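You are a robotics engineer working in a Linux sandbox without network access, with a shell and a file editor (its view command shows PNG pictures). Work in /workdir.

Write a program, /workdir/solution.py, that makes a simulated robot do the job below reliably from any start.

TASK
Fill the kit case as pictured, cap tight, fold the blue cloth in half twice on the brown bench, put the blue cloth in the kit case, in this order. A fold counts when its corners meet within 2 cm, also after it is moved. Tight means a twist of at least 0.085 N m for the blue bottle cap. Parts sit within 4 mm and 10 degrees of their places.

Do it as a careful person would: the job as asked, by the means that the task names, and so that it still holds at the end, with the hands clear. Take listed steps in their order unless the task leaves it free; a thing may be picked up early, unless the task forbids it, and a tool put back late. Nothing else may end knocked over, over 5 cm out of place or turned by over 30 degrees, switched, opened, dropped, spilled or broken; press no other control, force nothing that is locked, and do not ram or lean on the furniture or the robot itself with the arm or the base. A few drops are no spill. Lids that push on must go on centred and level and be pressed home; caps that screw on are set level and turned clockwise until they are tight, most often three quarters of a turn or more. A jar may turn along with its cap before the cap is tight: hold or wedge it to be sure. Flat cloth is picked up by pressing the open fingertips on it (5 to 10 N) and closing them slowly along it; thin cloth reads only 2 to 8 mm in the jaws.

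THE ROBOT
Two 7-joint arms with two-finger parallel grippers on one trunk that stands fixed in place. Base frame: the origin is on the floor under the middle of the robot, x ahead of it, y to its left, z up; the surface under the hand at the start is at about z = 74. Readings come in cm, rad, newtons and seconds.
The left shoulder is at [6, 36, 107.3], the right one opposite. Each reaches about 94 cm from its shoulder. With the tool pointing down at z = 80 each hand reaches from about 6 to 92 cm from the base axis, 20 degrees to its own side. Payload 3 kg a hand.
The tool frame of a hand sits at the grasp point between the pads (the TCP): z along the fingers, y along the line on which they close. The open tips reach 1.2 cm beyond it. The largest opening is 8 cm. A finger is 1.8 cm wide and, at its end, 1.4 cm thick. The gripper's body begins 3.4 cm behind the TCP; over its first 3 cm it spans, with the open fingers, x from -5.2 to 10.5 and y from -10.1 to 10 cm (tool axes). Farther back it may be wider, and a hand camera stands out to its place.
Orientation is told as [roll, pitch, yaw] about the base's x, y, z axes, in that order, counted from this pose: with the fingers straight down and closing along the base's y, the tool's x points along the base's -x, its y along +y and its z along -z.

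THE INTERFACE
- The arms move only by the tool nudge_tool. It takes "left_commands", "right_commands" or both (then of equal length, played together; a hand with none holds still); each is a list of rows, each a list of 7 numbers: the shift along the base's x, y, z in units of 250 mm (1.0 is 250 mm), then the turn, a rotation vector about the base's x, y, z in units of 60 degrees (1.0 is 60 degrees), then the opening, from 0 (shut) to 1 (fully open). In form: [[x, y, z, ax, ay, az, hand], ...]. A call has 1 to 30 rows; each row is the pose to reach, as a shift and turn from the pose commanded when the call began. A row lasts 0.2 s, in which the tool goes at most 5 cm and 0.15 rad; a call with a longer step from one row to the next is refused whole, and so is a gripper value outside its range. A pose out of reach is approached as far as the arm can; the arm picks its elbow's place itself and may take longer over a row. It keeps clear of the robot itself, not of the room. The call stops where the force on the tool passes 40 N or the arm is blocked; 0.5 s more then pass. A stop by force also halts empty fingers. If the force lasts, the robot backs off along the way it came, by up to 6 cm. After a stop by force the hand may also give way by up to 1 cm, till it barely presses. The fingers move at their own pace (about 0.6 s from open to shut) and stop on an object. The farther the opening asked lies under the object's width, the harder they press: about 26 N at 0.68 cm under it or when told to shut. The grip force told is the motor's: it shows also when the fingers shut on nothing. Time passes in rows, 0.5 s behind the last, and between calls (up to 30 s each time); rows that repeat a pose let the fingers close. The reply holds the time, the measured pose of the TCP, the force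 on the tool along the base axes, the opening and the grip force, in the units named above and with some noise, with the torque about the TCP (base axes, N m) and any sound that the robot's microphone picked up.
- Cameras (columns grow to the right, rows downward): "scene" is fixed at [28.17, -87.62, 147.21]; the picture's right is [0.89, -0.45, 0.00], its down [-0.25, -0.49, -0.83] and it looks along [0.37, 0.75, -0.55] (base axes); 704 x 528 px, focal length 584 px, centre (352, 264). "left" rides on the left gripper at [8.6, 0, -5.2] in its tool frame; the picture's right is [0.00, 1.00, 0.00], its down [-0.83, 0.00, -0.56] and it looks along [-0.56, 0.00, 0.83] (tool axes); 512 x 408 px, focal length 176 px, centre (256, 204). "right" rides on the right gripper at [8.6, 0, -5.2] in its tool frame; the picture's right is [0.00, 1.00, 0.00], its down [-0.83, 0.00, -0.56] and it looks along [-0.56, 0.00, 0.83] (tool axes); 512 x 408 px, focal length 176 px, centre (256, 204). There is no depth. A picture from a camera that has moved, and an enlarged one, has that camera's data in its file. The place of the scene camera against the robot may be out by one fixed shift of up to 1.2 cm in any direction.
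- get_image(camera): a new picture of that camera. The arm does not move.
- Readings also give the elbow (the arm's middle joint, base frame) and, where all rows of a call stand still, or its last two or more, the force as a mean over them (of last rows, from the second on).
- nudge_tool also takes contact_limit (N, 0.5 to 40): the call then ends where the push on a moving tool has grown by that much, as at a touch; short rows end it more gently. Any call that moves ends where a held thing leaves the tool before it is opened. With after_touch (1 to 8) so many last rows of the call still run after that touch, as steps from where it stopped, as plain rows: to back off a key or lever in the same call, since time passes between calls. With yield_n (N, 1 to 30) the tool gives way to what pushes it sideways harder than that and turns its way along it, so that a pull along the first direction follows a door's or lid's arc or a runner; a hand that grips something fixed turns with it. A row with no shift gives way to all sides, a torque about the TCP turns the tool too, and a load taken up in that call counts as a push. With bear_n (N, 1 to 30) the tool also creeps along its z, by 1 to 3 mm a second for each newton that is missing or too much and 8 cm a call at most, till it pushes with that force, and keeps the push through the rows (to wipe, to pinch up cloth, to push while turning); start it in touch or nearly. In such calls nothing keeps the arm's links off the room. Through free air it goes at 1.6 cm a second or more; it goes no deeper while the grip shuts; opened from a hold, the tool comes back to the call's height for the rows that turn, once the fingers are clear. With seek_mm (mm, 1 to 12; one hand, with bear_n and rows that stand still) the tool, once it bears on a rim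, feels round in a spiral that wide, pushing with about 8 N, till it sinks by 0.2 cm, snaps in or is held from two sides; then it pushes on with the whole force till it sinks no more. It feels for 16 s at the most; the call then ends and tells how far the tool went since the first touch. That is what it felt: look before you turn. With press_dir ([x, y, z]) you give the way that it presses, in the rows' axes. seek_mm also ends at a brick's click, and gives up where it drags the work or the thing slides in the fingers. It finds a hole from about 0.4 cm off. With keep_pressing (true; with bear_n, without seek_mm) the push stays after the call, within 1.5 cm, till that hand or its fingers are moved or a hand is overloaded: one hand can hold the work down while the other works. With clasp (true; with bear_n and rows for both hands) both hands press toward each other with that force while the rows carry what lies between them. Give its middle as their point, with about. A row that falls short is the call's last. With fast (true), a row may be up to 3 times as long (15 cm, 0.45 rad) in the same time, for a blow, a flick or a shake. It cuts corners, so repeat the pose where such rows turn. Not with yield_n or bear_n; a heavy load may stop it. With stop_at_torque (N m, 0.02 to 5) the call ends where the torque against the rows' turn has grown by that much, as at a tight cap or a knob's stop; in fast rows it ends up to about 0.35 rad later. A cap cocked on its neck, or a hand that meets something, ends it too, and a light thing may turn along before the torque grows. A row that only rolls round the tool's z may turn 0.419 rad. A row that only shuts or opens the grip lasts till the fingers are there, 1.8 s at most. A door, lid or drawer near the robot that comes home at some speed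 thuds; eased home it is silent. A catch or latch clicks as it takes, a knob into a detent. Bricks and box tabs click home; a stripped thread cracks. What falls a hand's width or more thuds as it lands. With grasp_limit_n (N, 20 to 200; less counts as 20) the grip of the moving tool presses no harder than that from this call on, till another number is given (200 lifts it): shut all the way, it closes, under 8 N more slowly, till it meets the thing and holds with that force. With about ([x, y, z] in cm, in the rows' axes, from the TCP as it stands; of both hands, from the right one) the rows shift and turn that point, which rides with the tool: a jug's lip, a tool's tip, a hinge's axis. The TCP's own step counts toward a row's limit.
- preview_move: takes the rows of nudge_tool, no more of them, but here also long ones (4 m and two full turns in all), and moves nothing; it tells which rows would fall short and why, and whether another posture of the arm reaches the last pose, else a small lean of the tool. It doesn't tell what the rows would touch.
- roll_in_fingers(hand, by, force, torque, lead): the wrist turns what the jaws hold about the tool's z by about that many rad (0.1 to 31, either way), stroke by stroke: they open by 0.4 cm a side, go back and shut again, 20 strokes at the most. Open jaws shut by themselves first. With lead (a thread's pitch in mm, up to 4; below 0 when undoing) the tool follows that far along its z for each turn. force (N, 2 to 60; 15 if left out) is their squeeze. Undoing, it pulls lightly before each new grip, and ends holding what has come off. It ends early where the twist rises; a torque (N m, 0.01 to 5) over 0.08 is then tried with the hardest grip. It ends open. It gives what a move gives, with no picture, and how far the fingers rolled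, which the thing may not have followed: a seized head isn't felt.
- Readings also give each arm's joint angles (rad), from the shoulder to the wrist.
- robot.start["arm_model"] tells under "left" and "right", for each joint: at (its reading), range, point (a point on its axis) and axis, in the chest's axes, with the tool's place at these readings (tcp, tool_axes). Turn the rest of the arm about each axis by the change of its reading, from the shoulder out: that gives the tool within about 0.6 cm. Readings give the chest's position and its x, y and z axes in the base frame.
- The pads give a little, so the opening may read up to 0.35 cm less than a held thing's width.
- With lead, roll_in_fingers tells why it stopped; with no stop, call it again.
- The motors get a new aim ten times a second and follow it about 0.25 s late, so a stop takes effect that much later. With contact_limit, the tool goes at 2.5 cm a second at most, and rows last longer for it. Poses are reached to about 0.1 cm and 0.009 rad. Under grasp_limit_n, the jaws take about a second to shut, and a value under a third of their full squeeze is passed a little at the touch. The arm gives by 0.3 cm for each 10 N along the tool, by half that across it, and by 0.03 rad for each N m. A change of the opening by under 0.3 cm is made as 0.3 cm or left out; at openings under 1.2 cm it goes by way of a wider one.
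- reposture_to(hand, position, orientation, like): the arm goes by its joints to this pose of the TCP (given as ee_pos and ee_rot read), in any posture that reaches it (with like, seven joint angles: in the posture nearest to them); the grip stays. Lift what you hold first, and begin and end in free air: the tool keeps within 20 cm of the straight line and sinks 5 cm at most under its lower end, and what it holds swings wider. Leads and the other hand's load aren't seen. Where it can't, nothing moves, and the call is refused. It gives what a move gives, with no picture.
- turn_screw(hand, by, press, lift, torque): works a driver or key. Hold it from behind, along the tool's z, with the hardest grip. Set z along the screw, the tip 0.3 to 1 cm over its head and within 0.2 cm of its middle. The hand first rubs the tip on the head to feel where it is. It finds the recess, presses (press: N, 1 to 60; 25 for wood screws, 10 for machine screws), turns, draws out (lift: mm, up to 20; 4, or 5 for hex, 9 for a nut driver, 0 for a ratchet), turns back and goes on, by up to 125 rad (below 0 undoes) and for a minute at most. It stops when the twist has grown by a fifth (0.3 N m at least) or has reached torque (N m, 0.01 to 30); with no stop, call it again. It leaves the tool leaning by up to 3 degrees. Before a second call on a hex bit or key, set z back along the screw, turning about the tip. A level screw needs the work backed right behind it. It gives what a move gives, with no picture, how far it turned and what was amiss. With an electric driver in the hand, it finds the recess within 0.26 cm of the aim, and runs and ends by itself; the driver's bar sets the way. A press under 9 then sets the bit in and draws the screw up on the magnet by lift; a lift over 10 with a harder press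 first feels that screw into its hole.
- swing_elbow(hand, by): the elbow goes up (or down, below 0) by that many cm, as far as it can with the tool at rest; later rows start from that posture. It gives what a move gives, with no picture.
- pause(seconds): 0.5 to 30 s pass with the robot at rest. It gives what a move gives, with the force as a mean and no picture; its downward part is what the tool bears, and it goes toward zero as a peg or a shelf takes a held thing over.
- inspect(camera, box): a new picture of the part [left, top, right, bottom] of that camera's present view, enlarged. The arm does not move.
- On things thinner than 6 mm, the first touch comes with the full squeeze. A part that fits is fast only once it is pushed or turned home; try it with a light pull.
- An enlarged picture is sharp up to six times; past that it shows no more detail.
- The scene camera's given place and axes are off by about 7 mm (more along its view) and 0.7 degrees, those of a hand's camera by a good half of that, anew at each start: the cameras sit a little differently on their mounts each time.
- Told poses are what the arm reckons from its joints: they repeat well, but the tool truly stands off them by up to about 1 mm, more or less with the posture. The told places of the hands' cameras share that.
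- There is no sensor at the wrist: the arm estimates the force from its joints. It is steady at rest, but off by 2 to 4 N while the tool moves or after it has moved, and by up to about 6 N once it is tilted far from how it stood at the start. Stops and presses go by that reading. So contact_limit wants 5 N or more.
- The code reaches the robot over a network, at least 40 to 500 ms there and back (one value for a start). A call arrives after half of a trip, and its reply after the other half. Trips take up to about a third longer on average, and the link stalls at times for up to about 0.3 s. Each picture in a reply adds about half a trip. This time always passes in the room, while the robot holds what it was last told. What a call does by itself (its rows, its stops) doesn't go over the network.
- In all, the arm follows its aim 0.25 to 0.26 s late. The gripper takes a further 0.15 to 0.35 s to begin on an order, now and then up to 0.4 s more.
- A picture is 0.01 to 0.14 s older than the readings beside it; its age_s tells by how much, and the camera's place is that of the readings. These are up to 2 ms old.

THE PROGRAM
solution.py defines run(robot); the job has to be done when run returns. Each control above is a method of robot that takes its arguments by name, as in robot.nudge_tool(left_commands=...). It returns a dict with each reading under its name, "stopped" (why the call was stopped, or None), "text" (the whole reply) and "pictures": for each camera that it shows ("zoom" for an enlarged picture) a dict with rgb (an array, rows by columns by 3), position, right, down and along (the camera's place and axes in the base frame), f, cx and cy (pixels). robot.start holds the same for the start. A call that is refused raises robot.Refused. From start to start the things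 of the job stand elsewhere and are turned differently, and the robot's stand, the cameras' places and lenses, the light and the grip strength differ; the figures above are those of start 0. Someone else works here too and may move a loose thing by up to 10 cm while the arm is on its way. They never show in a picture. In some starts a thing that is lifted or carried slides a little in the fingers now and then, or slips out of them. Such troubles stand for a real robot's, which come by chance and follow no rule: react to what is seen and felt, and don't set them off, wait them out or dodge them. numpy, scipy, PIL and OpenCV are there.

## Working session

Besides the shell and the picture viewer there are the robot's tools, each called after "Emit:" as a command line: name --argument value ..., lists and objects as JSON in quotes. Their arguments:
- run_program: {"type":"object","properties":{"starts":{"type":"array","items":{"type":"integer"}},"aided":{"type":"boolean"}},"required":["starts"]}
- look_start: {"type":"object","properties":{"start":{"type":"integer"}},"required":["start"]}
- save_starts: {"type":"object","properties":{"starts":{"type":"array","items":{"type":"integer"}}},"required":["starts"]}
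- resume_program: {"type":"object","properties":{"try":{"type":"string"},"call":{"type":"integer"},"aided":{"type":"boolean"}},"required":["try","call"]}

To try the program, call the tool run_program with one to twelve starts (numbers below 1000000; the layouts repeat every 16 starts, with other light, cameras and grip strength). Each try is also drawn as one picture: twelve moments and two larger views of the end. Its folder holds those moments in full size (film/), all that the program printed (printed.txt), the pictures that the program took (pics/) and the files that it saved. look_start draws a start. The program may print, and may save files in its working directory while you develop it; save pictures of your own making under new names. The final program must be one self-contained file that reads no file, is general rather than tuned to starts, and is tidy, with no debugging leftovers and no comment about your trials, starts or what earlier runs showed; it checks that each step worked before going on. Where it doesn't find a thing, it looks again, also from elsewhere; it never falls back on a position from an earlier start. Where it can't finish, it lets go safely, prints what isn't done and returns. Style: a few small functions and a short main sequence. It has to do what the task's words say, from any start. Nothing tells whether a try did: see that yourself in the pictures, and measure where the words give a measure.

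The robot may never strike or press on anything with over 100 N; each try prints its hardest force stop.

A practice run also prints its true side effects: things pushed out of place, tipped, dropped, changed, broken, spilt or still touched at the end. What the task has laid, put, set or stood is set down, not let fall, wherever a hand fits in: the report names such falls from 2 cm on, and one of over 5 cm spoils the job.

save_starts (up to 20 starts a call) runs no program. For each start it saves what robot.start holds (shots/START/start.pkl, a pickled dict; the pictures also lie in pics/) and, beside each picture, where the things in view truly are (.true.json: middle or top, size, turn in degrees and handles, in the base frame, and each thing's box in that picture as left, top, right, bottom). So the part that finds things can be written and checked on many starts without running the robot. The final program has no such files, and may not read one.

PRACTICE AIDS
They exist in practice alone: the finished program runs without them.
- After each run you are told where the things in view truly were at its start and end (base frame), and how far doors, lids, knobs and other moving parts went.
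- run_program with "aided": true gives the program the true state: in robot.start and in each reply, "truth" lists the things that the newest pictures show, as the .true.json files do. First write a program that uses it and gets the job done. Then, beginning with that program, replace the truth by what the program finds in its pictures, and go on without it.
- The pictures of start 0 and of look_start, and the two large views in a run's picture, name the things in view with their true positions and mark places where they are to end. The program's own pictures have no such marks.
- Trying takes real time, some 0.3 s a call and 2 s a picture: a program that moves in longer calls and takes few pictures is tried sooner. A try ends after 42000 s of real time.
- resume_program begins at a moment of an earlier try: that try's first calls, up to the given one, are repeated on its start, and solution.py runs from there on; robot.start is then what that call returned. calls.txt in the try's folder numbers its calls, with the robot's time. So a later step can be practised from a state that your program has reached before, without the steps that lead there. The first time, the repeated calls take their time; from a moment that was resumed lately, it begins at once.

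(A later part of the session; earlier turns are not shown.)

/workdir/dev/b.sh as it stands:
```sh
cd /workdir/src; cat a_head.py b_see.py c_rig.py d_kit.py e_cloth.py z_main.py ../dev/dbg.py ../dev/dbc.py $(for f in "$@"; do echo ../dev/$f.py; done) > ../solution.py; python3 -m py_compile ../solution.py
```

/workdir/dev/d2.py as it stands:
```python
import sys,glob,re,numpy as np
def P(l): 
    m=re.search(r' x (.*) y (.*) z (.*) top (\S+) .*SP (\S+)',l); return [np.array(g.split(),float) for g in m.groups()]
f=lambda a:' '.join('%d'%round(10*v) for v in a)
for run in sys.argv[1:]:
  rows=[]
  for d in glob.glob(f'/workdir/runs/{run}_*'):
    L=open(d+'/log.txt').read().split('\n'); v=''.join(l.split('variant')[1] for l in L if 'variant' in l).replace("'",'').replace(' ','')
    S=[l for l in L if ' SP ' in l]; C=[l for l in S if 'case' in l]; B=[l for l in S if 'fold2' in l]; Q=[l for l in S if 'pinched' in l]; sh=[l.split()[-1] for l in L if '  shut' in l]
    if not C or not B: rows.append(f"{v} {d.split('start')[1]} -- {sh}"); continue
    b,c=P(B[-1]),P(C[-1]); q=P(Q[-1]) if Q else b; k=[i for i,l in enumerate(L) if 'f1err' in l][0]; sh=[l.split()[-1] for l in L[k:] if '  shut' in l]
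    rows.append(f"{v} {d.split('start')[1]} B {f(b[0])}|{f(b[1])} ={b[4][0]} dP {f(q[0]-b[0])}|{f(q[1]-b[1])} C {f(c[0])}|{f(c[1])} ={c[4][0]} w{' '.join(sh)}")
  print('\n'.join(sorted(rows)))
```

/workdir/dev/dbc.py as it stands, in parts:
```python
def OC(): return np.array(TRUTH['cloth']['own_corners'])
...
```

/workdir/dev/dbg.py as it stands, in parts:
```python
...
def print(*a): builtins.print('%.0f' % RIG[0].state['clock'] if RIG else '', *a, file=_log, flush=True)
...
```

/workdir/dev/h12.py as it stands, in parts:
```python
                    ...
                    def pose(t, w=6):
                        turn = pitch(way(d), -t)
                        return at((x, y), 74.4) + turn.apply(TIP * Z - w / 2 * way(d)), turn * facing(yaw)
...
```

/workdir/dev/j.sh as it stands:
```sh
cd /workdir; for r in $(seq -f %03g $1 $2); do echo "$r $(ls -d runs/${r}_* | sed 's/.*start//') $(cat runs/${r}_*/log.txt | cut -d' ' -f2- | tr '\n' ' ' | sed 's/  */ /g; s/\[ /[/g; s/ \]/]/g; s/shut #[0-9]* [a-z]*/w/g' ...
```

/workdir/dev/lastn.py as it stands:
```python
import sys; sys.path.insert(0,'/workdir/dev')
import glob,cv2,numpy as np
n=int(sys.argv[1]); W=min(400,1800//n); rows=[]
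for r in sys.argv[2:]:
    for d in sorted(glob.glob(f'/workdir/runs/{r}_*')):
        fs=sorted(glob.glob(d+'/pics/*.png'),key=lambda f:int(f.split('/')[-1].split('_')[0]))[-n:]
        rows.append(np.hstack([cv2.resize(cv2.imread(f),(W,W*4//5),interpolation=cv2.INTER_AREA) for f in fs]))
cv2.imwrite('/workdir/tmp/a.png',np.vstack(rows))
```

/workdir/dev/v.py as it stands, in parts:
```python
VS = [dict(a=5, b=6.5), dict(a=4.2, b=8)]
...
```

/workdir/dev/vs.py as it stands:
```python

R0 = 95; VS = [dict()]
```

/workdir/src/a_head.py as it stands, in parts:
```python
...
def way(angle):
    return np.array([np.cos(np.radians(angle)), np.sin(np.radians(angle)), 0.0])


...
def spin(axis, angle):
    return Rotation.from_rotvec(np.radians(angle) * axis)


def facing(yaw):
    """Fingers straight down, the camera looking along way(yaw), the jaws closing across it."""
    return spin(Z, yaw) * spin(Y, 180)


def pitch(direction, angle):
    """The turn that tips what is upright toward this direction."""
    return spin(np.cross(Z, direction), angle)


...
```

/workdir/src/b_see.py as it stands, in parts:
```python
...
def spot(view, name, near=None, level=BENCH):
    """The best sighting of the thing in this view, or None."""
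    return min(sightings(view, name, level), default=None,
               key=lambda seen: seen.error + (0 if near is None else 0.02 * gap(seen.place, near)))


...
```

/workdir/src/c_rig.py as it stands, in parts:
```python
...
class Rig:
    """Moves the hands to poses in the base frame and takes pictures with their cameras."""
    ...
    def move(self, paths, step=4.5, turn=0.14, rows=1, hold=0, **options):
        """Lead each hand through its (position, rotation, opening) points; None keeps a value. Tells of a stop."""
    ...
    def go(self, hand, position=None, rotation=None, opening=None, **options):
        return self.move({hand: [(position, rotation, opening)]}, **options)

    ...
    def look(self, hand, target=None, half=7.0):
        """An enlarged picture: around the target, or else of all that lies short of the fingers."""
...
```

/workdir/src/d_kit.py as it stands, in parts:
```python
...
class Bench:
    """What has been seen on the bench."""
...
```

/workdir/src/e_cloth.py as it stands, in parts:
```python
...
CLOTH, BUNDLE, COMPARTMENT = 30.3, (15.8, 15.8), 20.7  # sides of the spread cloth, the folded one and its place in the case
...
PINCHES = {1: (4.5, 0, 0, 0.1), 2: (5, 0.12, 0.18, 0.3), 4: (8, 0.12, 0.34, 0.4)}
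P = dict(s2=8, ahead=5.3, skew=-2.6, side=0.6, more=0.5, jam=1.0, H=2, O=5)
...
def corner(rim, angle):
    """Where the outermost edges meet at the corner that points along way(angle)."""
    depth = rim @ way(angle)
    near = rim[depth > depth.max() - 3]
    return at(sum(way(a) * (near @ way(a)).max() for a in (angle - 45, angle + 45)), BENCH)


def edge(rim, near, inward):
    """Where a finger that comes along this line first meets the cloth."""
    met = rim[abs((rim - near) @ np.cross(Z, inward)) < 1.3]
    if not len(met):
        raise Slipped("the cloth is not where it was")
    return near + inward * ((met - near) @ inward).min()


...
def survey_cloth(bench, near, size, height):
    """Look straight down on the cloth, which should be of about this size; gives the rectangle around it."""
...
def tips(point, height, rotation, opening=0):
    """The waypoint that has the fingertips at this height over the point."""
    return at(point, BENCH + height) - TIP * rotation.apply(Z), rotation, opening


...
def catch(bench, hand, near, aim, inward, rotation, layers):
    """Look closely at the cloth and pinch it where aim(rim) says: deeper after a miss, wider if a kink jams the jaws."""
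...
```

Emit:
run_program --starts '[0,2,4,7,10,12,17,22,21,28,30,31]' --aided true

```text
start 0: the program ran to its end; ended at 254 s after 109 calls; force stops 0; side effects: none; picture: runs/097_start0/film.png
truly, at the start (base frame, cm): silver dip bottle middle [71.6, 45.4, 77.6], turned 162.0 degrees; red polish pot middle [42.6, 40.7, 76.1], turned 57.0 degrees; round brush middle [70.7, 36.8, 79.2], turned 89.0 degrees; blue bottle cap middle [42.3, 31.1, 74.8], turned 29.0 degrees; white pot lid middle [52.6, 33.1, 74.5], turned 79.0 degrees; blue cloth middle [51.8, 6.5, 74.0], its own corners [[35.5, 21.6, 74.1], [36.8, -8.7, 74.1], [67.1, -8.0, 74.1], [65.9, 22.2, 74.1]], 100% lying open; brown bench top [64.0, 8.0, 74.0], turned -90.0 degrees; kit case top [46.0, -22.0, 74.4], turned -90.0 degrees; brush block middle [70.7, 36.8, 75.2], turned -91.0 degrees; kit case middle [49.0, -22.0, 75.5], turned -90.0 degrees
truly, at the end (base frame, cm): silver dip bottle middle [71.6, 45.4, 77.6], turned 162.0 degrees; red polish pot middle [42.6, 40.7, 76.1], turned 57.0 degrees; round brush middle [70.7, 36.8, 79.2], turned 89.0 degrees; blue bottle cap middle [42.3, 31.1, 74.8], turned 29.0 degrees; white pot lid middle [52.6, 33.1, 74.5], turned 79.0 degrees; blue cloth middle [45.7, -21.8, 74.9], its own corners [[39.6, -16.0, 74.5], [40.2, -15.2, 74.7], [38.6, -15.2, 76.9], [40.0, -16.4, 74.5]], 28% lying open; brown bench top [64.0, 8.0, 74.0], turned -90.0 degrees; kit case top [46.0, -22.0, 74.4], turned -90.0 degrees; kit case middle [49.0, -22.0, 75.5], turned -90.0 degrees; care kit leaflet middle [84.4, -3.9, 87.3], turned -85.0 degrees; brush block middle [70.7, 36.8, 75.2], turned -91.0 degrees

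start 2: the program ran to its end; ended at 249 s after 108 calls; force stops 0; side effects: none; picture: runs/097_start2/film.png
truly, at the start (base frame, cm): silver dip bottle middle [42.5, 35.9, 77.6], turned 15.0 degrees; red polish pot middle [39.1, 20.5, 76.1], turned -105.0 degrees; round brush middle [58.3, 29.7, 79.2], turned 72.0 degrees; blue bottle cap middle [45.2, 17.8, 74.8], turned 147.0 degrees; white pot lid middle [51.2, 25.2, 74.5], turned -174.0 degrees; blue cloth middle [47.2, -3.1, 74.0], its own corners [[30.1, 11.1, 74.1], [33.0, -19.0, 74.1], [63.3, -16.7, 74.1], [60.4, 13.4, 74.1]], 100% lying open; brown bench top [59.0, -2.0, 74.0], turned -90.0 degrees; kit case top [41.0, -32.0, 74.4], turned -90.0 degrees; brush block middle [58.3, 29.7, 75.2], turned -108.0 degrees; care kit leaflet middle [77.1, 8.0, 87.3], turned -101.0 degrees; kit case middle [44.0, -32.0, 75.5], turned -90.0 degrees
truly, at the end (base frame, cm): silver dip bottle middle [42.5, 35.9, 77.6], turned 15.0 degrees; red polish pot middle [39.1, 20.5, 76.1], turned -105.0 degrees; round brush middle [58.3, 29.7, 79.2], turned 72.0 degrees; blue bottle cap middle [45.2, 17.8, 74.8], turned 147.0 degrees; white pot lid middle [51.2, 25.2, 74.5], turned -174.0 degrees; blue cloth middle [41.0, -31.9, 74.8], its own corners [[34.7, -25.9, 74.5], [33.5, -25.8, 75.1], [33.7, -25.4, 75.0], [35.3, -26.5, 74.4]], 29% lying open; brown bench top [59.0, -2.0, 74.0], turned -90.0 degrees; kit case top [41.0, -32.0, 74.4], turned -90.0 degrees; kit case middle [44.0, -32.0, 75.5], turned -90.0 degrees; brush block middle [58.3, 29.7, 75.2], turned -108.0 degrees

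start 4: the program ran to its end; ended at 272 s after 128 calls; force stops 0; side effects: none; picture: runs/097_start4/film.png
truly, at the start (base frame, cm): silver dip bottle middle [42.5, 38.1, 77.6], turned -62.0 degrees; red polish pot middle [51.6, 26.2, 76.1], turned -141.0 degrees; round brush middle [58.8, 34.0, 79.2], turned 97.0 degrees; blue bottle cap middle [57.8, 27.0, 74.8], turned -94.0 degrees; white pot lid middle [41.2, 30.8, 74.5], turned 141.0 degrees; blue cloth middle [49.1, 2.2, 74.0], its own corners [[33.4, 17.9, 74.1], [33.5, -12.3, 74.1], [63.8, -12.9, 74.1], [63.8, 17.4, 74.1]], 100% lying open; brown bench top [64.0, 3.0, 74.0], turned -90.0 degrees; kit case top [46.0, -27.0, 74.4], turned -90.0 degrees; brush block middle [58.8, 34.0, 75.2], turned -83.0 degrees; kit case middle [49.0, -27.0, 75.5], turned -90.0 degrees; care kit leaflet middle [85.4, 14.3, 87.3], turned -95.0 degrees
truly, at the end (base frame, cm): silver dip bottle middle [42.5, 38.1, 77.6], turned -62.0 degrees; red polish pot middle [51.6, 26.2, 76.1], turned -141.0 degrees; round brush middle [58.8, 34.0, 79.2], turned 97.0 degrees; blue bottle cap middle [57.8, 27.0, 74.8], turned -94.0 degrees; white pot lid middle [41.2, 30.8, 74.5], turned 141.0 degrees; blue cloth middle [45.8, -28.5, 75.5], its own corners [[39.7, -21.6, 74.5], [39.3, -21.4, 75.1], [38.1, -21.0, 75.7], [40.2, -30.1, 75.5]], 28% lying open; brown bench top [64.0, 3.0, 74.0], turned -90.0 degrees; kit case top [46.0, -27.0, 74.4], turned -90.0 degrees; kit case middle [49.0, -27.0, 75.5], turned -90.0 degrees; brush block middle [58.8, 34.0, 75.2], turned -83.0 degrees

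start 7: the program ran to its end; ended at 309 s after 140 calls; force stops 0; side effects: none; picture: runs/097_start7/film.png
truly, at the start (base frame, cm): silver dip bottle middle [37.9, 48.3, 77.6], turned 138.0 degrees; red polish pot middle [33.7, 35.4, 76.1], turned 39.0 degrees; round brush middle [59.0, 23.6, 79.2], turned 81.0 degrees; blue bottle cap middle [48.4, 21.5, 74.8], turned -63.0 degrees; white pot lid middle [31.5, 24.7, 74.5], turned -101.0 degrees; blue cloth middle [36.0, 3.5, 74.0], its own corners [[19.8, 18.6, 74.1], [20.9, -11.6, 74.1], [51.3, -11.0, 74.1], [50.1, 19.2, 74.1]], 100% lying open; brown bench top [54.0, 3.0, 74.0], turned -90.0 degrees; kit case top [36.0, -27.0, 74.4], turned -90.0 degrees; care kit leaflet middle [76.8, -5.4, 87.3], turned -91.0 degrees; brush block middle [59.0, 23.6, 75.2], turned -99.0 degrees; kit case middle [39.0, -27.0, 75.5], turned -90.0 degrees
truly, at the end (base frame, cm): silver dip bottle middle [37.9, 48.3, 77.6], turned 138.0 degrees; red polish pot middle [33.7, 35.4, 76.1], turned 39.0 degrees; round brush middle [59.0, 23.6, 79.2], turned 81.0 degrees; blue bottle cap middle [48.4, 21.5, 74.8], turned -63.0 degrees; white pot lid middle [31.5, 24.7, 74.5], turned -101.0 degrees; blue cloth middle [34.1, -26.2, 75.0], its own corners [[29.5, -20.7, 75.2], [27.9, -19.3, 75.6], [29.1, -20.3, 75.2], [31.2, -22.9, 74.5]], 27% lying open; brown bench top [54.0, 3.0, 74.0], turned -90.0 degrees; kit case top [36.0, -27.0, 74.4], turned -90.0 degrees; kit case middle [39.0, -27.0, 75.5], turned -90.0 degrees; care kit leaflet middle [76.8, -5.4, 87.3], turned -91.0 degrees

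start 10: the program ran to its end; ended at 307 s after 120 calls; force stops 0; side effects: none; picture: runs/097_start10/film.png
truly, at the start (base frame, cm): silver dip bottle middle [39.0, 36.8, 77.6], turned -144.0 degrees; red polish pot middle [48.9, 32.5, 76.1], turned -74.0 degrees; round brush middle [51.5, 39.3, 79.2], turned 96.0 degrees; blue bottle cap middle [42.9, 53.5, 74.8], turned 52.0 degrees; white pot lid middle [35.7, 28.7, 74.5], turned -115.0 degrees; blue cloth middle [53.0, 6.7, 74.0], its own corners [[36.9, 22.0, 74.1], [37.7, -8.2, 74.1], [68.1, -8.0, 74.1], [67.3, 22.2, 74.1]], 100% lying open; brown bench top [64.0, 8.0, 74.0], turned -90.0 degrees; kit case top [46.0, -22.0, 74.4], turned -90.0 degrees; brush block middle [51.5, 39.3, 75.2], turned -84.0 degrees; kit case middle [49.0, -22.0, 75.5], turned -90.0 degrees
truly, at the end (base frame, cm): silver dip bottle middle [39.0, 36.8, 77.6], turned -144.0 degrees; red polish pot middle [48.9, 32.5, 76.1], turned -74.0 degrees; round brush middle [51.5, 39.3, 79.2], turned 96.0 degrees; blue bottle cap middle [42.9, 53.5, 74.8], turned 52.0 degrees; white pot lid middle [35.7, 28.7, 74.5], turned -115.0 degrees; blue cloth middle [46.2, -22.0, 75.4], its own corners [[43.2, -15.3, 74.8], [41.7, -15.3, 75.3], [40.3, -15.7, 74.5], [40.5, -17.0, 75.7]], 26% lying open; brown bench top [64.0, 8.0, 74.0], turned -90.0 degrees; kit case top [46.0, -22.0, 74.4], turned -90.0 degrees; kit case middle [49.0, -22.0, 75.5], turned -90.0 degrees; brush block middle [51.5, 39.3, 75.2], turned -84.0 degrees

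start 12: the program ran to its end; ended at 274 s after 110 calls; force stops 0; side effects: none; picture: runs/097_start12/film.png
truly, at the start (base frame, cm): silver dip bottle middle [64.6, 27.9, 77.6], turned -18.0 degrees; red polish pot middle [48.7, 21.5, 76.1], turned 161.0 degrees; round brush middle [70.7, 20.5, 79.2], turned 67.0 degrees; blue bottle cap middle [58.5, 32.6, 74.8], turned -101.0 degrees; white pot lid middle [44.9, 28.4, 74.5], turned -148.0 degrees; blue cloth middle [49.7, -7.0, 74.0], its own corners [[31.3, 5.4, 74.1], [37.2, -24.3, 74.1], [67.1, -18.9, 74.1], [61.2, 10.8, 74.1]], 100% lying open; brown bench top [64.0, -7.0, 74.0], turned -90.0 degrees; kit case top [46.0, -37.0, 74.4], turned -90.0 degrees; brush block middle [70.7, 20.5, 75.2], turned -113.0 degrees; care kit leaflet middle [84.4, -12.3, 87.3], turned -87.0 degrees; kit case middle [49.0, -37.0, 75.5], turned -90.0 degrees
truly, at the end (base frame, cm): silver dip bottle middle [64.6, 27.9, 77.6], turned -18.0 degrees; red polish pot middle [48.7, 21.5, 76.1], turned 161.0 degrees; round brush middle [70.7, 20.5, 79.2], turned 67.0 degrees; blue bottle cap middle [58.5, 32.6, 74.8], turned -101.0 degrees; white pot lid middle [44.9, 28.4, 74.5], turned -148.0 degrees; blue cloth middle [44.3, -36.4, 74.8], its own corners [[39.0, -29.8, 74.7], [38.6, -29.8, 75.7], [38.1, -29.7, 75.6], [39.6, -30.6, 74.8]], 26% lying open; brown bench top [64.0, -7.0, 74.0], turned -90.0 degrees; kit case top [46.0, -37.0, 74.4], turned -90.0 degrees; kit case middle [49.0, -37.0, 75.5], turned -90.0 degrees; care kit leaflet middle [84.4, -12.3, 87.3], turned -87.0 degrees

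start 17: the program ran to its end; ended at 257 s after 135 calls; force stops 0; side effects: none; picture: runs/097_start17/film.png
truly, at the start (base frame, cm): silver dip bottle middle [55.4, 30.1, 77.6], turned 78.0 degrees; red polish pot middle [65.5, 22.0, 76.1], turned 85.0 degrees; round brush middle [71.9, 18.4, 79.2], turned 70.0 degrees; blue bottle cap middle [52.2, 22.5, 74.8], turned 43.0 degrees; white pot lid middle [76.3, 31.2, 74.5], turned -166.0 degrees; blue cloth middle [60.6, -1.2, 74.0], its own corners [[44.3, 13.9, 74.1], [45.5, -16.3, 74.1], [75.9, -15.7, 74.1], [74.7, 14.5, 74.1]], 100% lying open; brown bench top [79.0, -2.0, 74.0], turned -90.0 degrees; kit case top [61.0, -32.0, 74.4], turned -90.0 degrees; kit case middle [64.0, -32.0, 75.5], turned -90.0 degrees; brush block middle [71.9, 18.4, 75.2], turned -110.0 degrees; care kit leaflet middle [99.2, -2.7, 87.3], turned -89.0 degrees
truly, at the end (base frame, cm): silver dip bottle middle [55.4, 30.1, 77.6], turned 78.0 degrees; red polish pot middle [65.5, 22.0, 76.1], turned 85.0 degrees; round brush middle [71.9, 18.4, 79.2], turned 70.0 degrees; blue bottle cap middle [52.2, 22.5, 74.8], turned 43.0 degrees; white pot lid middle [76.3, 31.2, 74.5], turned -166.0 degrees; blue cloth middle [61.8, -33.3, 75.9], its own corners [[54.5, -24.7, 74.5], [54.0, -26.7, 76.7], [67.9, -37.9, 74.5], [56.7, -27.3, 74.4]], 26% lying open; brown bench top [79.0, -2.0, 74.0], turned -90.0 degrees; kit case top [61.0, -32.0, 74.4], turned -90.0 degrees; kit case middle [64.0, -32.0, 75.5], turned -90.0 degrees

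start 22: the program ran to its end; ended at 263 s after 108 calls; force stops 1, the hardest at 101 N; side effects: none; picture: runs/097_start22/film.png
truly, at the start (base frame, cm): silver dip bottle middle [42.4, 17.3, 77.6], turned 95.0 degrees; red polish pot middle [47.6, 25.9, 76.1], turned 19.0 degrees; round brush middle [65.8, 28.8, 79.2], turned 113.0 degrees; blue bottle cap middle [33.7, 19.5, 74.8], turned 112.0 degrees; white pot lid middle [74.7, 17.6, 74.5], turned -156.0 degrees; blue cloth middle [42.4, -1.1, 74.0], its own corners [[26.3, 14.2, 74.1], [27.2, -16.0, 74.1], [57.5, -15.8, 74.1], [56.7, 14.5, 74.1]], 100% lying open; brown bench top [59.0, -2.0, 74.0], turned -90.0 degrees; kit case top [41.0, -32.0, 74.4], turned -90.0 degrees; care kit leaflet middle [77.3, -9.7, 87.3], turned -85.0 degrees; brush block middle [65.8, 28.8, 75.2], turned -67.0 degrees; kit case middle [44.0, -32.0, 75.5], turned -90.0 degrees
truly, at the end (base frame, cm): silver dip bottle middle [42.4, 17.3, 77.6], turned 94.0 degrees; red polish pot middle [47.6, 25.9, 76.1], turned 19.0 degrees; round brush middle [65.8, 28.8, 79.2], turned 113.0 degrees; blue bottle cap middle [33.7, 19.5, 74.8], turned 112.0 degrees; white pot lid middle [74.7, 17.6, 74.5], turned -156.0 degrees; blue cloth middle [41.5, -33.4, 75.2], its own corners [[34.3, -28.5, 74.5], [35.9, -26.2, 74.5], [35.0, -25.9, 74.9], [34.9, -31.9, 74.5]], 29% lying open; brown bench top [59.0, -2.0, 74.0], turned -90.0 degrees; kit case top [41.0, -32.0, 74.4], turned -90.0 degrees; kit case middle [44.0, -32.0, 75.5], turned -90.0 degrees; care kit leaflet middle [77.3, -9.7, 87.3], turned -85.0 degrees; brush block middle [65.8, 28.8, 75.2], turned -67.0 degrees

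start 21: the program ran to its end; ended at 243 s after 121 calls; force stops 0; side effects: none; picture: runs/097_start21/film.png
truly, at the start (base frame, cm): silver dip bottle middle [51.9, 21.6, 77.6], turned 180.0 degrees; red polish pot middle [71.7, 29.1, 76.1], turned -112.0 degrees; round brush middle [54.9, 28.2, 79.2], turned 83.0 degrees; blue bottle cap middle [68.2, 20.0, 74.8], turned -161.0 degrees; white pot lid middle [49.5, 36.3, 74.5], turned -71.0 degrees; blue cloth middle [60.0, -1.9, 74.0], its own corners [[43.7, 13.2, 74.1], [45.0, -17.1, 74.1], [75.3, -16.3, 74.1], [74.1, 13.9, 74.1]], 100% lying open; brown bench top [69.0, -2.0, 74.0], turned -90.0 degrees; kit case top [51.0, -32.0, 74.4], turned -90.0 degrees; brush block middle [54.9, 28.2, 75.2], turned -97.0 degrees; kit case middle [54.0, -32.0, 75.5], turned -90.0 degrees; care kit leaflet middle [88.3, 3.5, 87.3], turned -96.0 degrees
truly, at the end (base frame, cm): silver dip bottle middle [48.7, 26.3, 75.8], turned -171.0 degrees; red polish pot middle [71.7, 29.1, 76.1], turned -112.0 degrees; round brush middle [54.9, 28.2, 79.2], turned 83.0 degrees; blue bottle cap middle [68.2, 20.0, 74.8], turned -161.0 degrees; white pot lid middle [49.5, 36.3, 74.5], turned -71.0 degrees; blue cloth middle [48.9, -31.8, 74.9], its own corners [[45.0, -26.4, 74.7], [45.0, -25.4, 74.6], [43.3, -25.2, 75.2], [43.7, -27.2, 74.5]], 27% lying open; brown bench top [69.0, -2.0, 74.0], turned -90.0 degrees; kit case top [51.0, -32.0, 74.4], turned -90.0 degrees; kit case middle [54.0, -32.0, 75.5], turned -90.0 degrees; brush block middle [54.9, 28.2, 75.2], turned -97.0 degrees

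start 28: the program ran to its end; ended at 239 s after 110 calls; force stops 0; side effects: none; picture: runs/097_start28/film.png
truly, at the start (base frame, cm): silver dip bottle middle [64.6, 27.8, 77.6], turned -18.0 degrees; red polish pot middle [48.7, 21.5, 76.1], turned 161.0 degrees; round brush middle [70.7, 20.5, 79.2], turned 67.0 degrees; blue bottle cap middle [58.5, 32.6, 74.8], turned -101.0 degrees; white pot lid middle [44.9, 28.4, 74.5], turned -148.0 degrees; blue cloth middle [49.7, -7.0, 74.0], its own corners [[31.3, 5.4, 74.1], [37.2, -24.3, 74.1], [67.1, -18.9, 74.1], [61.2, 10.8, 74.1]], 100% lying open; brown bench top [64.0, -7.0, 74.0], turned -90.0 degrees; kit case top [46.0, -37.0, 74.4], turned -90.0 degrees; care kit leaflet middle [84.4, -12.4, 87.3], turned -87.0 degrees; kit case middle [49.0, -37.0, 75.5], turned -90.0 degrees; brush block middle [70.7, 20.5, 75.2], turned -113.0 degrees
truly, at the end (base frame, cm): silver dip bottle middle [64.6, 27.8, 77.6], turned -18.0 degrees; red polish pot middle [48.7, 21.5, 76.1], turned 161.0 degrees; round brush middle [70.7, 20.5, 79.2], turned 67.0 degrees; blue bottle cap middle [58.5, 32.6, 74.8], turned -101.0 degrees; white pot lid middle [44.9, 28.4, 74.5], turned -148.0 degrees; blue cloth middle [44.8, -38.0, 75.5], its own corners [[41.9, -32.5, 74.5], [41.1, -31.3, 74.9], [40.2, -32.0, 74.5], [41.9, -35.6, 74.4]], 25% lying open; brown bench top [64.0, -7.0, 74.0], turned -90.0 degrees; kit case top [46.0, -37.0, 74.4], turned -90.0 degrees; kit case middle [49.0, -37.0, 75.5], turned -90.0 degrees; care kit leaflet middle [84.4, -12.4, 87.3], turned -87.0 degrees

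start 30: the program ran to its end; ended at 228 s after 112 calls; force stops 0; side effects: none; picture: runs/097_start30/film.png
truly, at the start (base frame, cm): silver dip bottle middle [62.7, 29.0, 77.6], turned -15.0 degrees; red polish pot middle [58.5, 36.8, 76.1], turned 177.0 degrees; round brush middle [51.0, 27.1, 79.2], turned 98.0 degrees; blue bottle cap middle [31.4, 29.9, 74.8], turned -59.0 degrees; white pot lid middle [40.1, 24.7, 74.5], turned -43.0 degrees; blue cloth middle [43.3, 0.8, 74.0], its own corners [[28.4, 17.2, 74.1], [27.0, -13.0, 74.1], [57.3, -15.0, 74.1], [58.7, 15.3, 74.1]], 100% lying open; brown bench top [54.0, -2.0, 74.0], turned -90.0 degrees; kit case top [36.0, -32.0, 74.4], turned -90.0 degrees; brush block middle [51.0, 27.1, 75.2], turned -82.0 degrees; care kit leaflet middle [70.1, -4.0, 87.3], turned -90.0 degrees; kit case middle [39.0, -32.0, 75.5], turned -90.0 degrees
truly, at the end (base frame, cm): silver dip bottle middle [62.7, 29.0, 77.6], turned -15.0 degrees; red polish pot middle [58.5, 36.8, 76.1], turned 177.0 degrees; round brush middle [51.0, 27.1, 79.2], turned 98.0 degrees; blue bottle cap middle [31.4, 29.9, 74.8], turned -59.0 degrees; white pot lid middle [40.1, 24.7, 74.5], turned -43.0 degrees; blue cloth middle [36.8, -33.9, 75.5], its own corners [[31.3, -33.8, 74.5], [33.9, -28.2, 74.5], [31.2, -26.9, 74.5], [31.9, -34.2, 74.4]], 28% lying open; brown bench top [54.0, -2.0, 74.0], turned -90.0 degrees; kit case top [36.0, -32.0, 74.4], turned -90.0 degrees; kit case middle [39.0, -32.0, 75.5], turned -90.0 degrees; brush block middle [51.0, 27.1, 75.2], turned -82.0 degrees; care kit leaflet middle [70.1, -4.0, 87.3], turned -90.0 degrees

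start 31: the program ran to its end; ended at 243 s after 117 calls; force stops 0; side effects: none; picture: runs/097_start31/film.png
truly, at the start (base frame, cm): silver dip bottle middle [58.3, 35.1, 77.6], turned 6.0 degrees; red polish pot middle [40.8, 33.1, 76.1], turned 111.0 degrees; round brush middle [58.0, 19.9, 79.2], turned 88.0 degrees; blue bottle cap middle [33.4, 16.9, 74.8], turned -130.0 degrees; white pot lid middle [25.6, 20.6, 74.5], turned 136.0 degrees; blue cloth middle [41.8, -2.0, 74.0], its own corners [[24.9, 12.4, 74.1], [27.4, -17.7, 74.1], [57.7, -15.8, 74.1], [55.2, 14.3, 74.1]], 100% lying open; brown bench top [54.0, -2.0, 74.0], turned -90.0 degrees; kit case top [36.0, -32.0, 74.4], turned -90.0 degrees; care kit leaflet middle [73.2, -14.8, 87.3], turned -95.0 degrees; brush block middle [58.0, 19.9, 75.2], turned -92.0 degrees; kit case middle [39.0, -32.0, 75.5], turned -90.0 degrees
truly, at the end (base frame, cm): silver dip bottle middle [58.3, 35.1, 77.6], turned 6.0 degrees; red polish pot middle [40.8, 33.1, 76.1], turned 111.0 degrees; round brush middle [58.0, 19.9, 79.2], turned 88.0 degrees; blue bottle cap middle [33.4, 16.9, 74.8], turned -130.0 degrees; white pot lid middle [25.6, 20.6, 74.5], turned 136.0 degrees; blue cloth middle [35.6, -31.5, 74.9], its own corners [[31.1, -25.3, 75.0], [29.8, -25.6, 75.3], [27.7, -26.7, 75.9], [31.6, -27.3, 74.4]], 28% lying open; brown bench top [54.0, -2.0, 74.0], turned -90.0 degrees; kit case top [36.0, -32.0, 74.4], turned -90.0 degrees; kit case middle [39.0, -32.0, 75.5], turned -90.0 degrees; care kit leaflet middle [73.2, -14.8, 87.3], turned -95.0 degrees
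```

```bash
cd /workdir; python3 dev/d2.py 097
```

```text
{a:4.2,b:8} 17 -- ['0.23', '0.25', '0.5', '0.35']
{a:4.2,b:8} 21 B 0 0 0|5 21 16 =2.1 dP 11 18 14|-10 -19 -18 C 13 13 -4|8 18 20 =2.2 w0.36 0.42
{a:4.2,b:8} 22 B -7 -6 -6|-2 24 18 =2.6 dP 21 36 30|-18 -27 -28 C -6 10 1|34 57 60 =6.0 w0.42 0.26
{a:4.2,b:8} 28 B 4 2 -2|2 18 14 =1.9 dP 21 29 28|-6 -16 -17 C 0 -8 -17|31 43 36 =4.4 w0.48 0.35
{a:4.2,b:8} 30 B -3 17 8|5 33 23 =3.7 dP 17 28 27|-19 -31 -31 C -6 20 -7|4 60 73 =7.3 w0.25 1.16
{a:4.2,b:8} 31 B -4 -6 -11|4 2 -20 =2.6 dP 6 4 3|-3 -4 -6 C -5 -18 -39|20 17 6 =4.2 w0.15 0.23 0.38
{a:5,b:6.5} 0 B -4 -2 4|6 9 5 =1.3 dP 5 9 1|-5 -2 -14 C -4 2 -14|4 12 12 =3.0 w0.48 0.38
{a:5,b:6.5} 10 B 27 15 4|7 0 3 =2.8 dP -11 -2 1|17 13 2 C 27 12 -2|17 17 13 =3.3 w1.09 0.27 0.3
{a:5,b:6.5} 12 B -2 0 3|4 4 -2 =1.0 dP 4 1 -10|-3 -3 15 C -6 -10 -15|8 8 9 =1.9 w0.43 0.4
{a:5,b:6.5} 2 B -1 -1 1|1 5 1 =0.8 dP 0 2 5|-1 -3 6 C -6 -18 -16|6 7 11 =2.1 w0.33 0.36
{a:5,b:6.5} 4 B 0 -2 1|-1 3 -3 =0.9 dP 7 9 5|-4 -8 -3 C -5 -9 -21|85 87 91 =9.3 w0.48 0.3
{a:5,b:6.5} 7 B -35 -34 -28|29 34 40 =5.1 dP 33 33 29|-28 -32 -37 C -17 -33 -21|22 36 26 =5.0 w0.32 0.31
```

```bash
cd /workdir; grep -B2 -A2 STOP runs/097_start22/log.txt | cut -c1-150; cp src/e_cloth.py dev/e_cloth_v4.py; cp dev/e_cloth_v3.py src/e_cloth.py; cat > dev/h13.py <<'E'

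def peek(rig, tag, half=12):
    rig.look('right', rig.pose('right')[0] - 2 * Z + 3 * Y, half)
    c = OC()[[3, 0, 1, 2]]; print(tag, *(c[1:] - c[0]).T, 'SP %.1f' % cdist(c, c).max())
def run(robot):
    V = dict(s=7.6, span=3.5, depth=0.15, tilt=-1, e=0.3, H=4.5); V.update(VS[(RUN - R0) % len(VS)]); print(VS[(RUN - R0) % len(VS)])
    PINCHES[4] = (V['span'], V['depth'], 0.8); P['jam'] = 9
    rig = Rig(robot); bench = Bench(rig); bench.foam = spot(rig.look('right'), 'foam')
    yaw, bundle = bench.foam.yaw, survey_cloth(bench, bench.foam.place + (-14, 38, 0), BUNDLE, 0.5)
    u, v, taken = way(bundle.yaw), way(bundle.yaw + 90), facing(bundle.yaw)
    near = corner(bundle.rim, bundle.yaw + 135) + V['s'] * u - CLOTH / 2 * v
    pin = catch(bench, "right", near, lambda rim: edge(rim, near, v) - V['e'] * v, v, pitch(v, V['tilt']) * taken, 4); peek(rig, 'pinched')
    home, trail = bench.foam.place - 13.35 * way(yaw), way(yaw + 90)
    end = home + spin(Z, yaw - bundle.yaw).apply(pin - bundle.middle) - 0.5 * trail; wall = 10.35 - (end - home) @ trail
    def over(behind, height, lean, opening=0):
        return tips(end + behind * trail, height, pitch(trail, lean) * facing(yaw), opening)
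    H = V['H']
    rig.move({"right": [tips(pin - v, 1.5, taken), over(wall + 10, 2, 0), over(wall + 4, H, 0), over(wall - 1, H, 0)]}, step=1.2); peek(rig, 'wall')
    rig.move({"right": [over(wall - 6, H - 0.5, 0)]}, step=1.2); peek(rig, 'rim')
    rig.move({"right": [over(2, 3, 0), over(0, 1.5, 0)]}, step=1.2)
    rig.go("right", *over(-1, 1.5, 0, 3), rows=3, hold=2)
    rig.go("right", *over(-1, 12, 0, 3), step=1.5); peek(rig, 'free')
E
echo "
R0 = 98; VS = [dict(), dict(span=5)]" > dev/vs.py; sh dev/b.sh m h0 vs h13
```

```text
149 f1err [-0.5 -0.3  0. ] [0.2 0.7 0.6] [15.7 30.9]
178   shut #77 left 0.42
182 STOP #80 stopped in row 14 (left hand): the force on the tool passed its limit at 101 N (the readings are from after the stop); the command
201 fold2 x -0.7 -0.5 -0.6  y -0.2  2.3  1.8  z 0.1 0.0 0.9 top 2.4 [15.7 17.3] SP 2.5
216 fold2 x -0.7 -0.6 -0.6  y -0.2  2.4  1.8  z 0.1 0.0 0.5 top 2.4 [15.7 17.2] SP 2.6
```

Emit:
resume_program --try "092_start0" --call 87 --aided true

```text
start 0: the program ran to its end; ended at 230 s after 22 calls; force stops 0; side effects: none; picture: runs/098_start0/film.png
truly, at the start (base frame, cm): silver dip bottle middle [71.6, 45.4, 77.6], turned 162.0 degrees; red polish pot middle [42.6, 40.7, 76.1], turned 57.0 degrees; round brush middle [70.7, 36.8, 79.2], turned 89.0 degrees; blue bottle cap middle [42.3, 31.1, 74.8], turned 29.0 degrees; white pot lid middle [52.6, 33.1, 74.5], turned 79.0 degrees; blue cloth middle [51.8, 6.5, 74.0], its own corners [[35.5, 21.6, 74.1], [36.8, -8.7, 74.1], [67.1, -8.0, 74.1], [65.9, 22.2, 74.1]], 100% lying open; brown bench top [64.0, 8.0, 74.0], turned -90.0 degrees; kit case top [46.0, -22.0, 74.4], turned -90.0 degrees; brush block middle [70.7, 36.8, 75.2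], turned -91.0 degrees; kit case middle [49.0, -22.0, 75.5], turned -90.0 degrees
truly, at the end (base frame, cm): silver dip bottle middle [71.6, 45.4, 77.6], turned 162.0 degrees; red polish pot middle [42.6, 40.7, 76.1], turned 57.0 degrees; round brush middle [70.7, 36.8, 79.2], turned 89.0 degrees; blue bottle cap middle [42.3, 31.1, 74.8], turned 29.0 degrees; white pot lid middle [52.6, 33.1, 74.5], turned 79.0 degrees; blue cloth middle [47.2, -21.1, 74.9], its own corners [[42.2, -12.0, 74.6], [42.4, -12.3, 75.1], [41.1, -13.8, 75.2], [42.2, -12.2, 74.5]], 26% lying open; brown bench top [64.0, 8.0, 74.0], turned -90.0 degrees; kit case top [46.0, -22.0, 74.4], turned -90.0 degrees; kit case middle [49.0, -22.0, 75.5], turned -90.0 degrees; brush block middle [70.7, 36.8, 75.2], turned -91.0 degrees; care kit leaflet middle [84.4, -3.9, 87.3], turned -85.0 degrees
```

Emit:
resume_program --try "092_start0" --call 87 --aided true

```text
start 0: the program ran to its end; ended at 231 s after 22 calls; force stops 0; side effects: none; picture: runs/099_start0/film.png
truly, at the start (base frame, cm): silver dip bottle middle [71.6, 45.4, 77.6], turned 162.0 degrees; red polish pot middle [42.6, 40.7, 76.1], turned 57.0 degrees; round brush middle [70.7, 36.8, 79.2], turned 89.0 degrees; blue bottle cap middle [42.3, 31.1, 74.8], turned 29.0 degrees; white pot lid middle [52.6, 33.1, 74.5], turned 79.0 degrees; blue cloth middle [51.8, 6.5, 74.0], its own corners [[35.5, 21.6, 74.1], [36.8, -8.7, 74.1], [67.1, -8.0, 74.1], [65.9, 22.2, 74.1]], 100% lying open; brown bench top [64.0, 8.0, 74.0], turned -90.0 degrees; kit case top [46.0, -22.0, 74.4], turned -90.0 degrees; brush block middle [70.7, 36.8, 75.2], turned -91.0 degrees; kit case middle [49.0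, -22.0, 75.5], turned -90.0 degrees
truly, at the end (base frame, cm): silver dip bottle middle [71.6, 45.4, 77.6], turned 162.0 degrees; red polish pot middle [42.6, 40.7, 76.1], turned 57.0 degrees; round brush middle [70.7, 36.8, 79.2], turned 89.0 degrees; blue bottle cap middle [42.3, 31.1, 74.8], turned 29.0 degrees; white pot lid middle [52.6, 33.1, 74.5], turned 79.0 degrees; blue cloth middle [46.3, -21.1, 74.9], its own corners [[40.0, -12.8, 74.5], [40.2, -13.1, 75.3], [39.7, -14.7, 75.2], [40.3, -12.8, 74.5]], 26% lying open; brown bench top [64.0, 8.0, 74.0], turned -90.0 degrees; kit case top [46.0, -22.0, 74.4], turned -90.0 degrees; kit case middle [49.0, -22.0, 75.5], turned -90.0 degrees; brush block middle [70.7, 36.8, 75.2], turned -91.0 degrees; care kit leaflet middle [84.4, -3.9, 87.3], turned -85.0 degrees
```

```bash
cd /workdir; sh dev/j.sh 98 99; python3 dev/lastn.py 4 098 099
```

```text
098 0 {} fold2 x 0.0 -0.2 0.0 y 0.4 0.8 0.4 z 0.0 0.5 0.6 top 3.1 [16.6 15.7] SP 1.0 w 0.77 pinched [0. -0.2 -0.1] [0.5 0.9 0.5] [0. 0.5 0.6] SP 1.0 wall [0.1 0.2 -0.8] [0.5 0.4 -1.1] [0. 0.7 0.8] SP 2.0 rim [0.1 0.2 -0.9] [0.4 0.1 -1.4] [0.1 0.2 0.3] SP 2.1 free [0. 0.2 -1.1] [0.2 -0.1 -1.6] [0.1 0.6 0.7] SP 2.2 
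099 0 {'span': 5} fold2 x 0.0 -0.2 0.0 y 0.4 0.8 0.4 z 0.0 0.5 0.6 top 3.1 [16.6 15.7] SP 1.0 w 0.29 pinched [0. 0.1 0.3] [0.5 0.9 -0.4] [0. 0.9 0.9] SP 1.3 wall [0.1 0.4 0.3] [0.5 0.5 -1.1] [0. 0.6 0.7] SP 1.8 rim [-0.1 0.1 -0.2] [0.2 0.2 -1.2] [0. 0.5 1.3] SP 1.9 free [-0.3 -0.1 -0.6] [0. -0.3 -1.9] [0. 0.8 0.7] SP 2.1 
```

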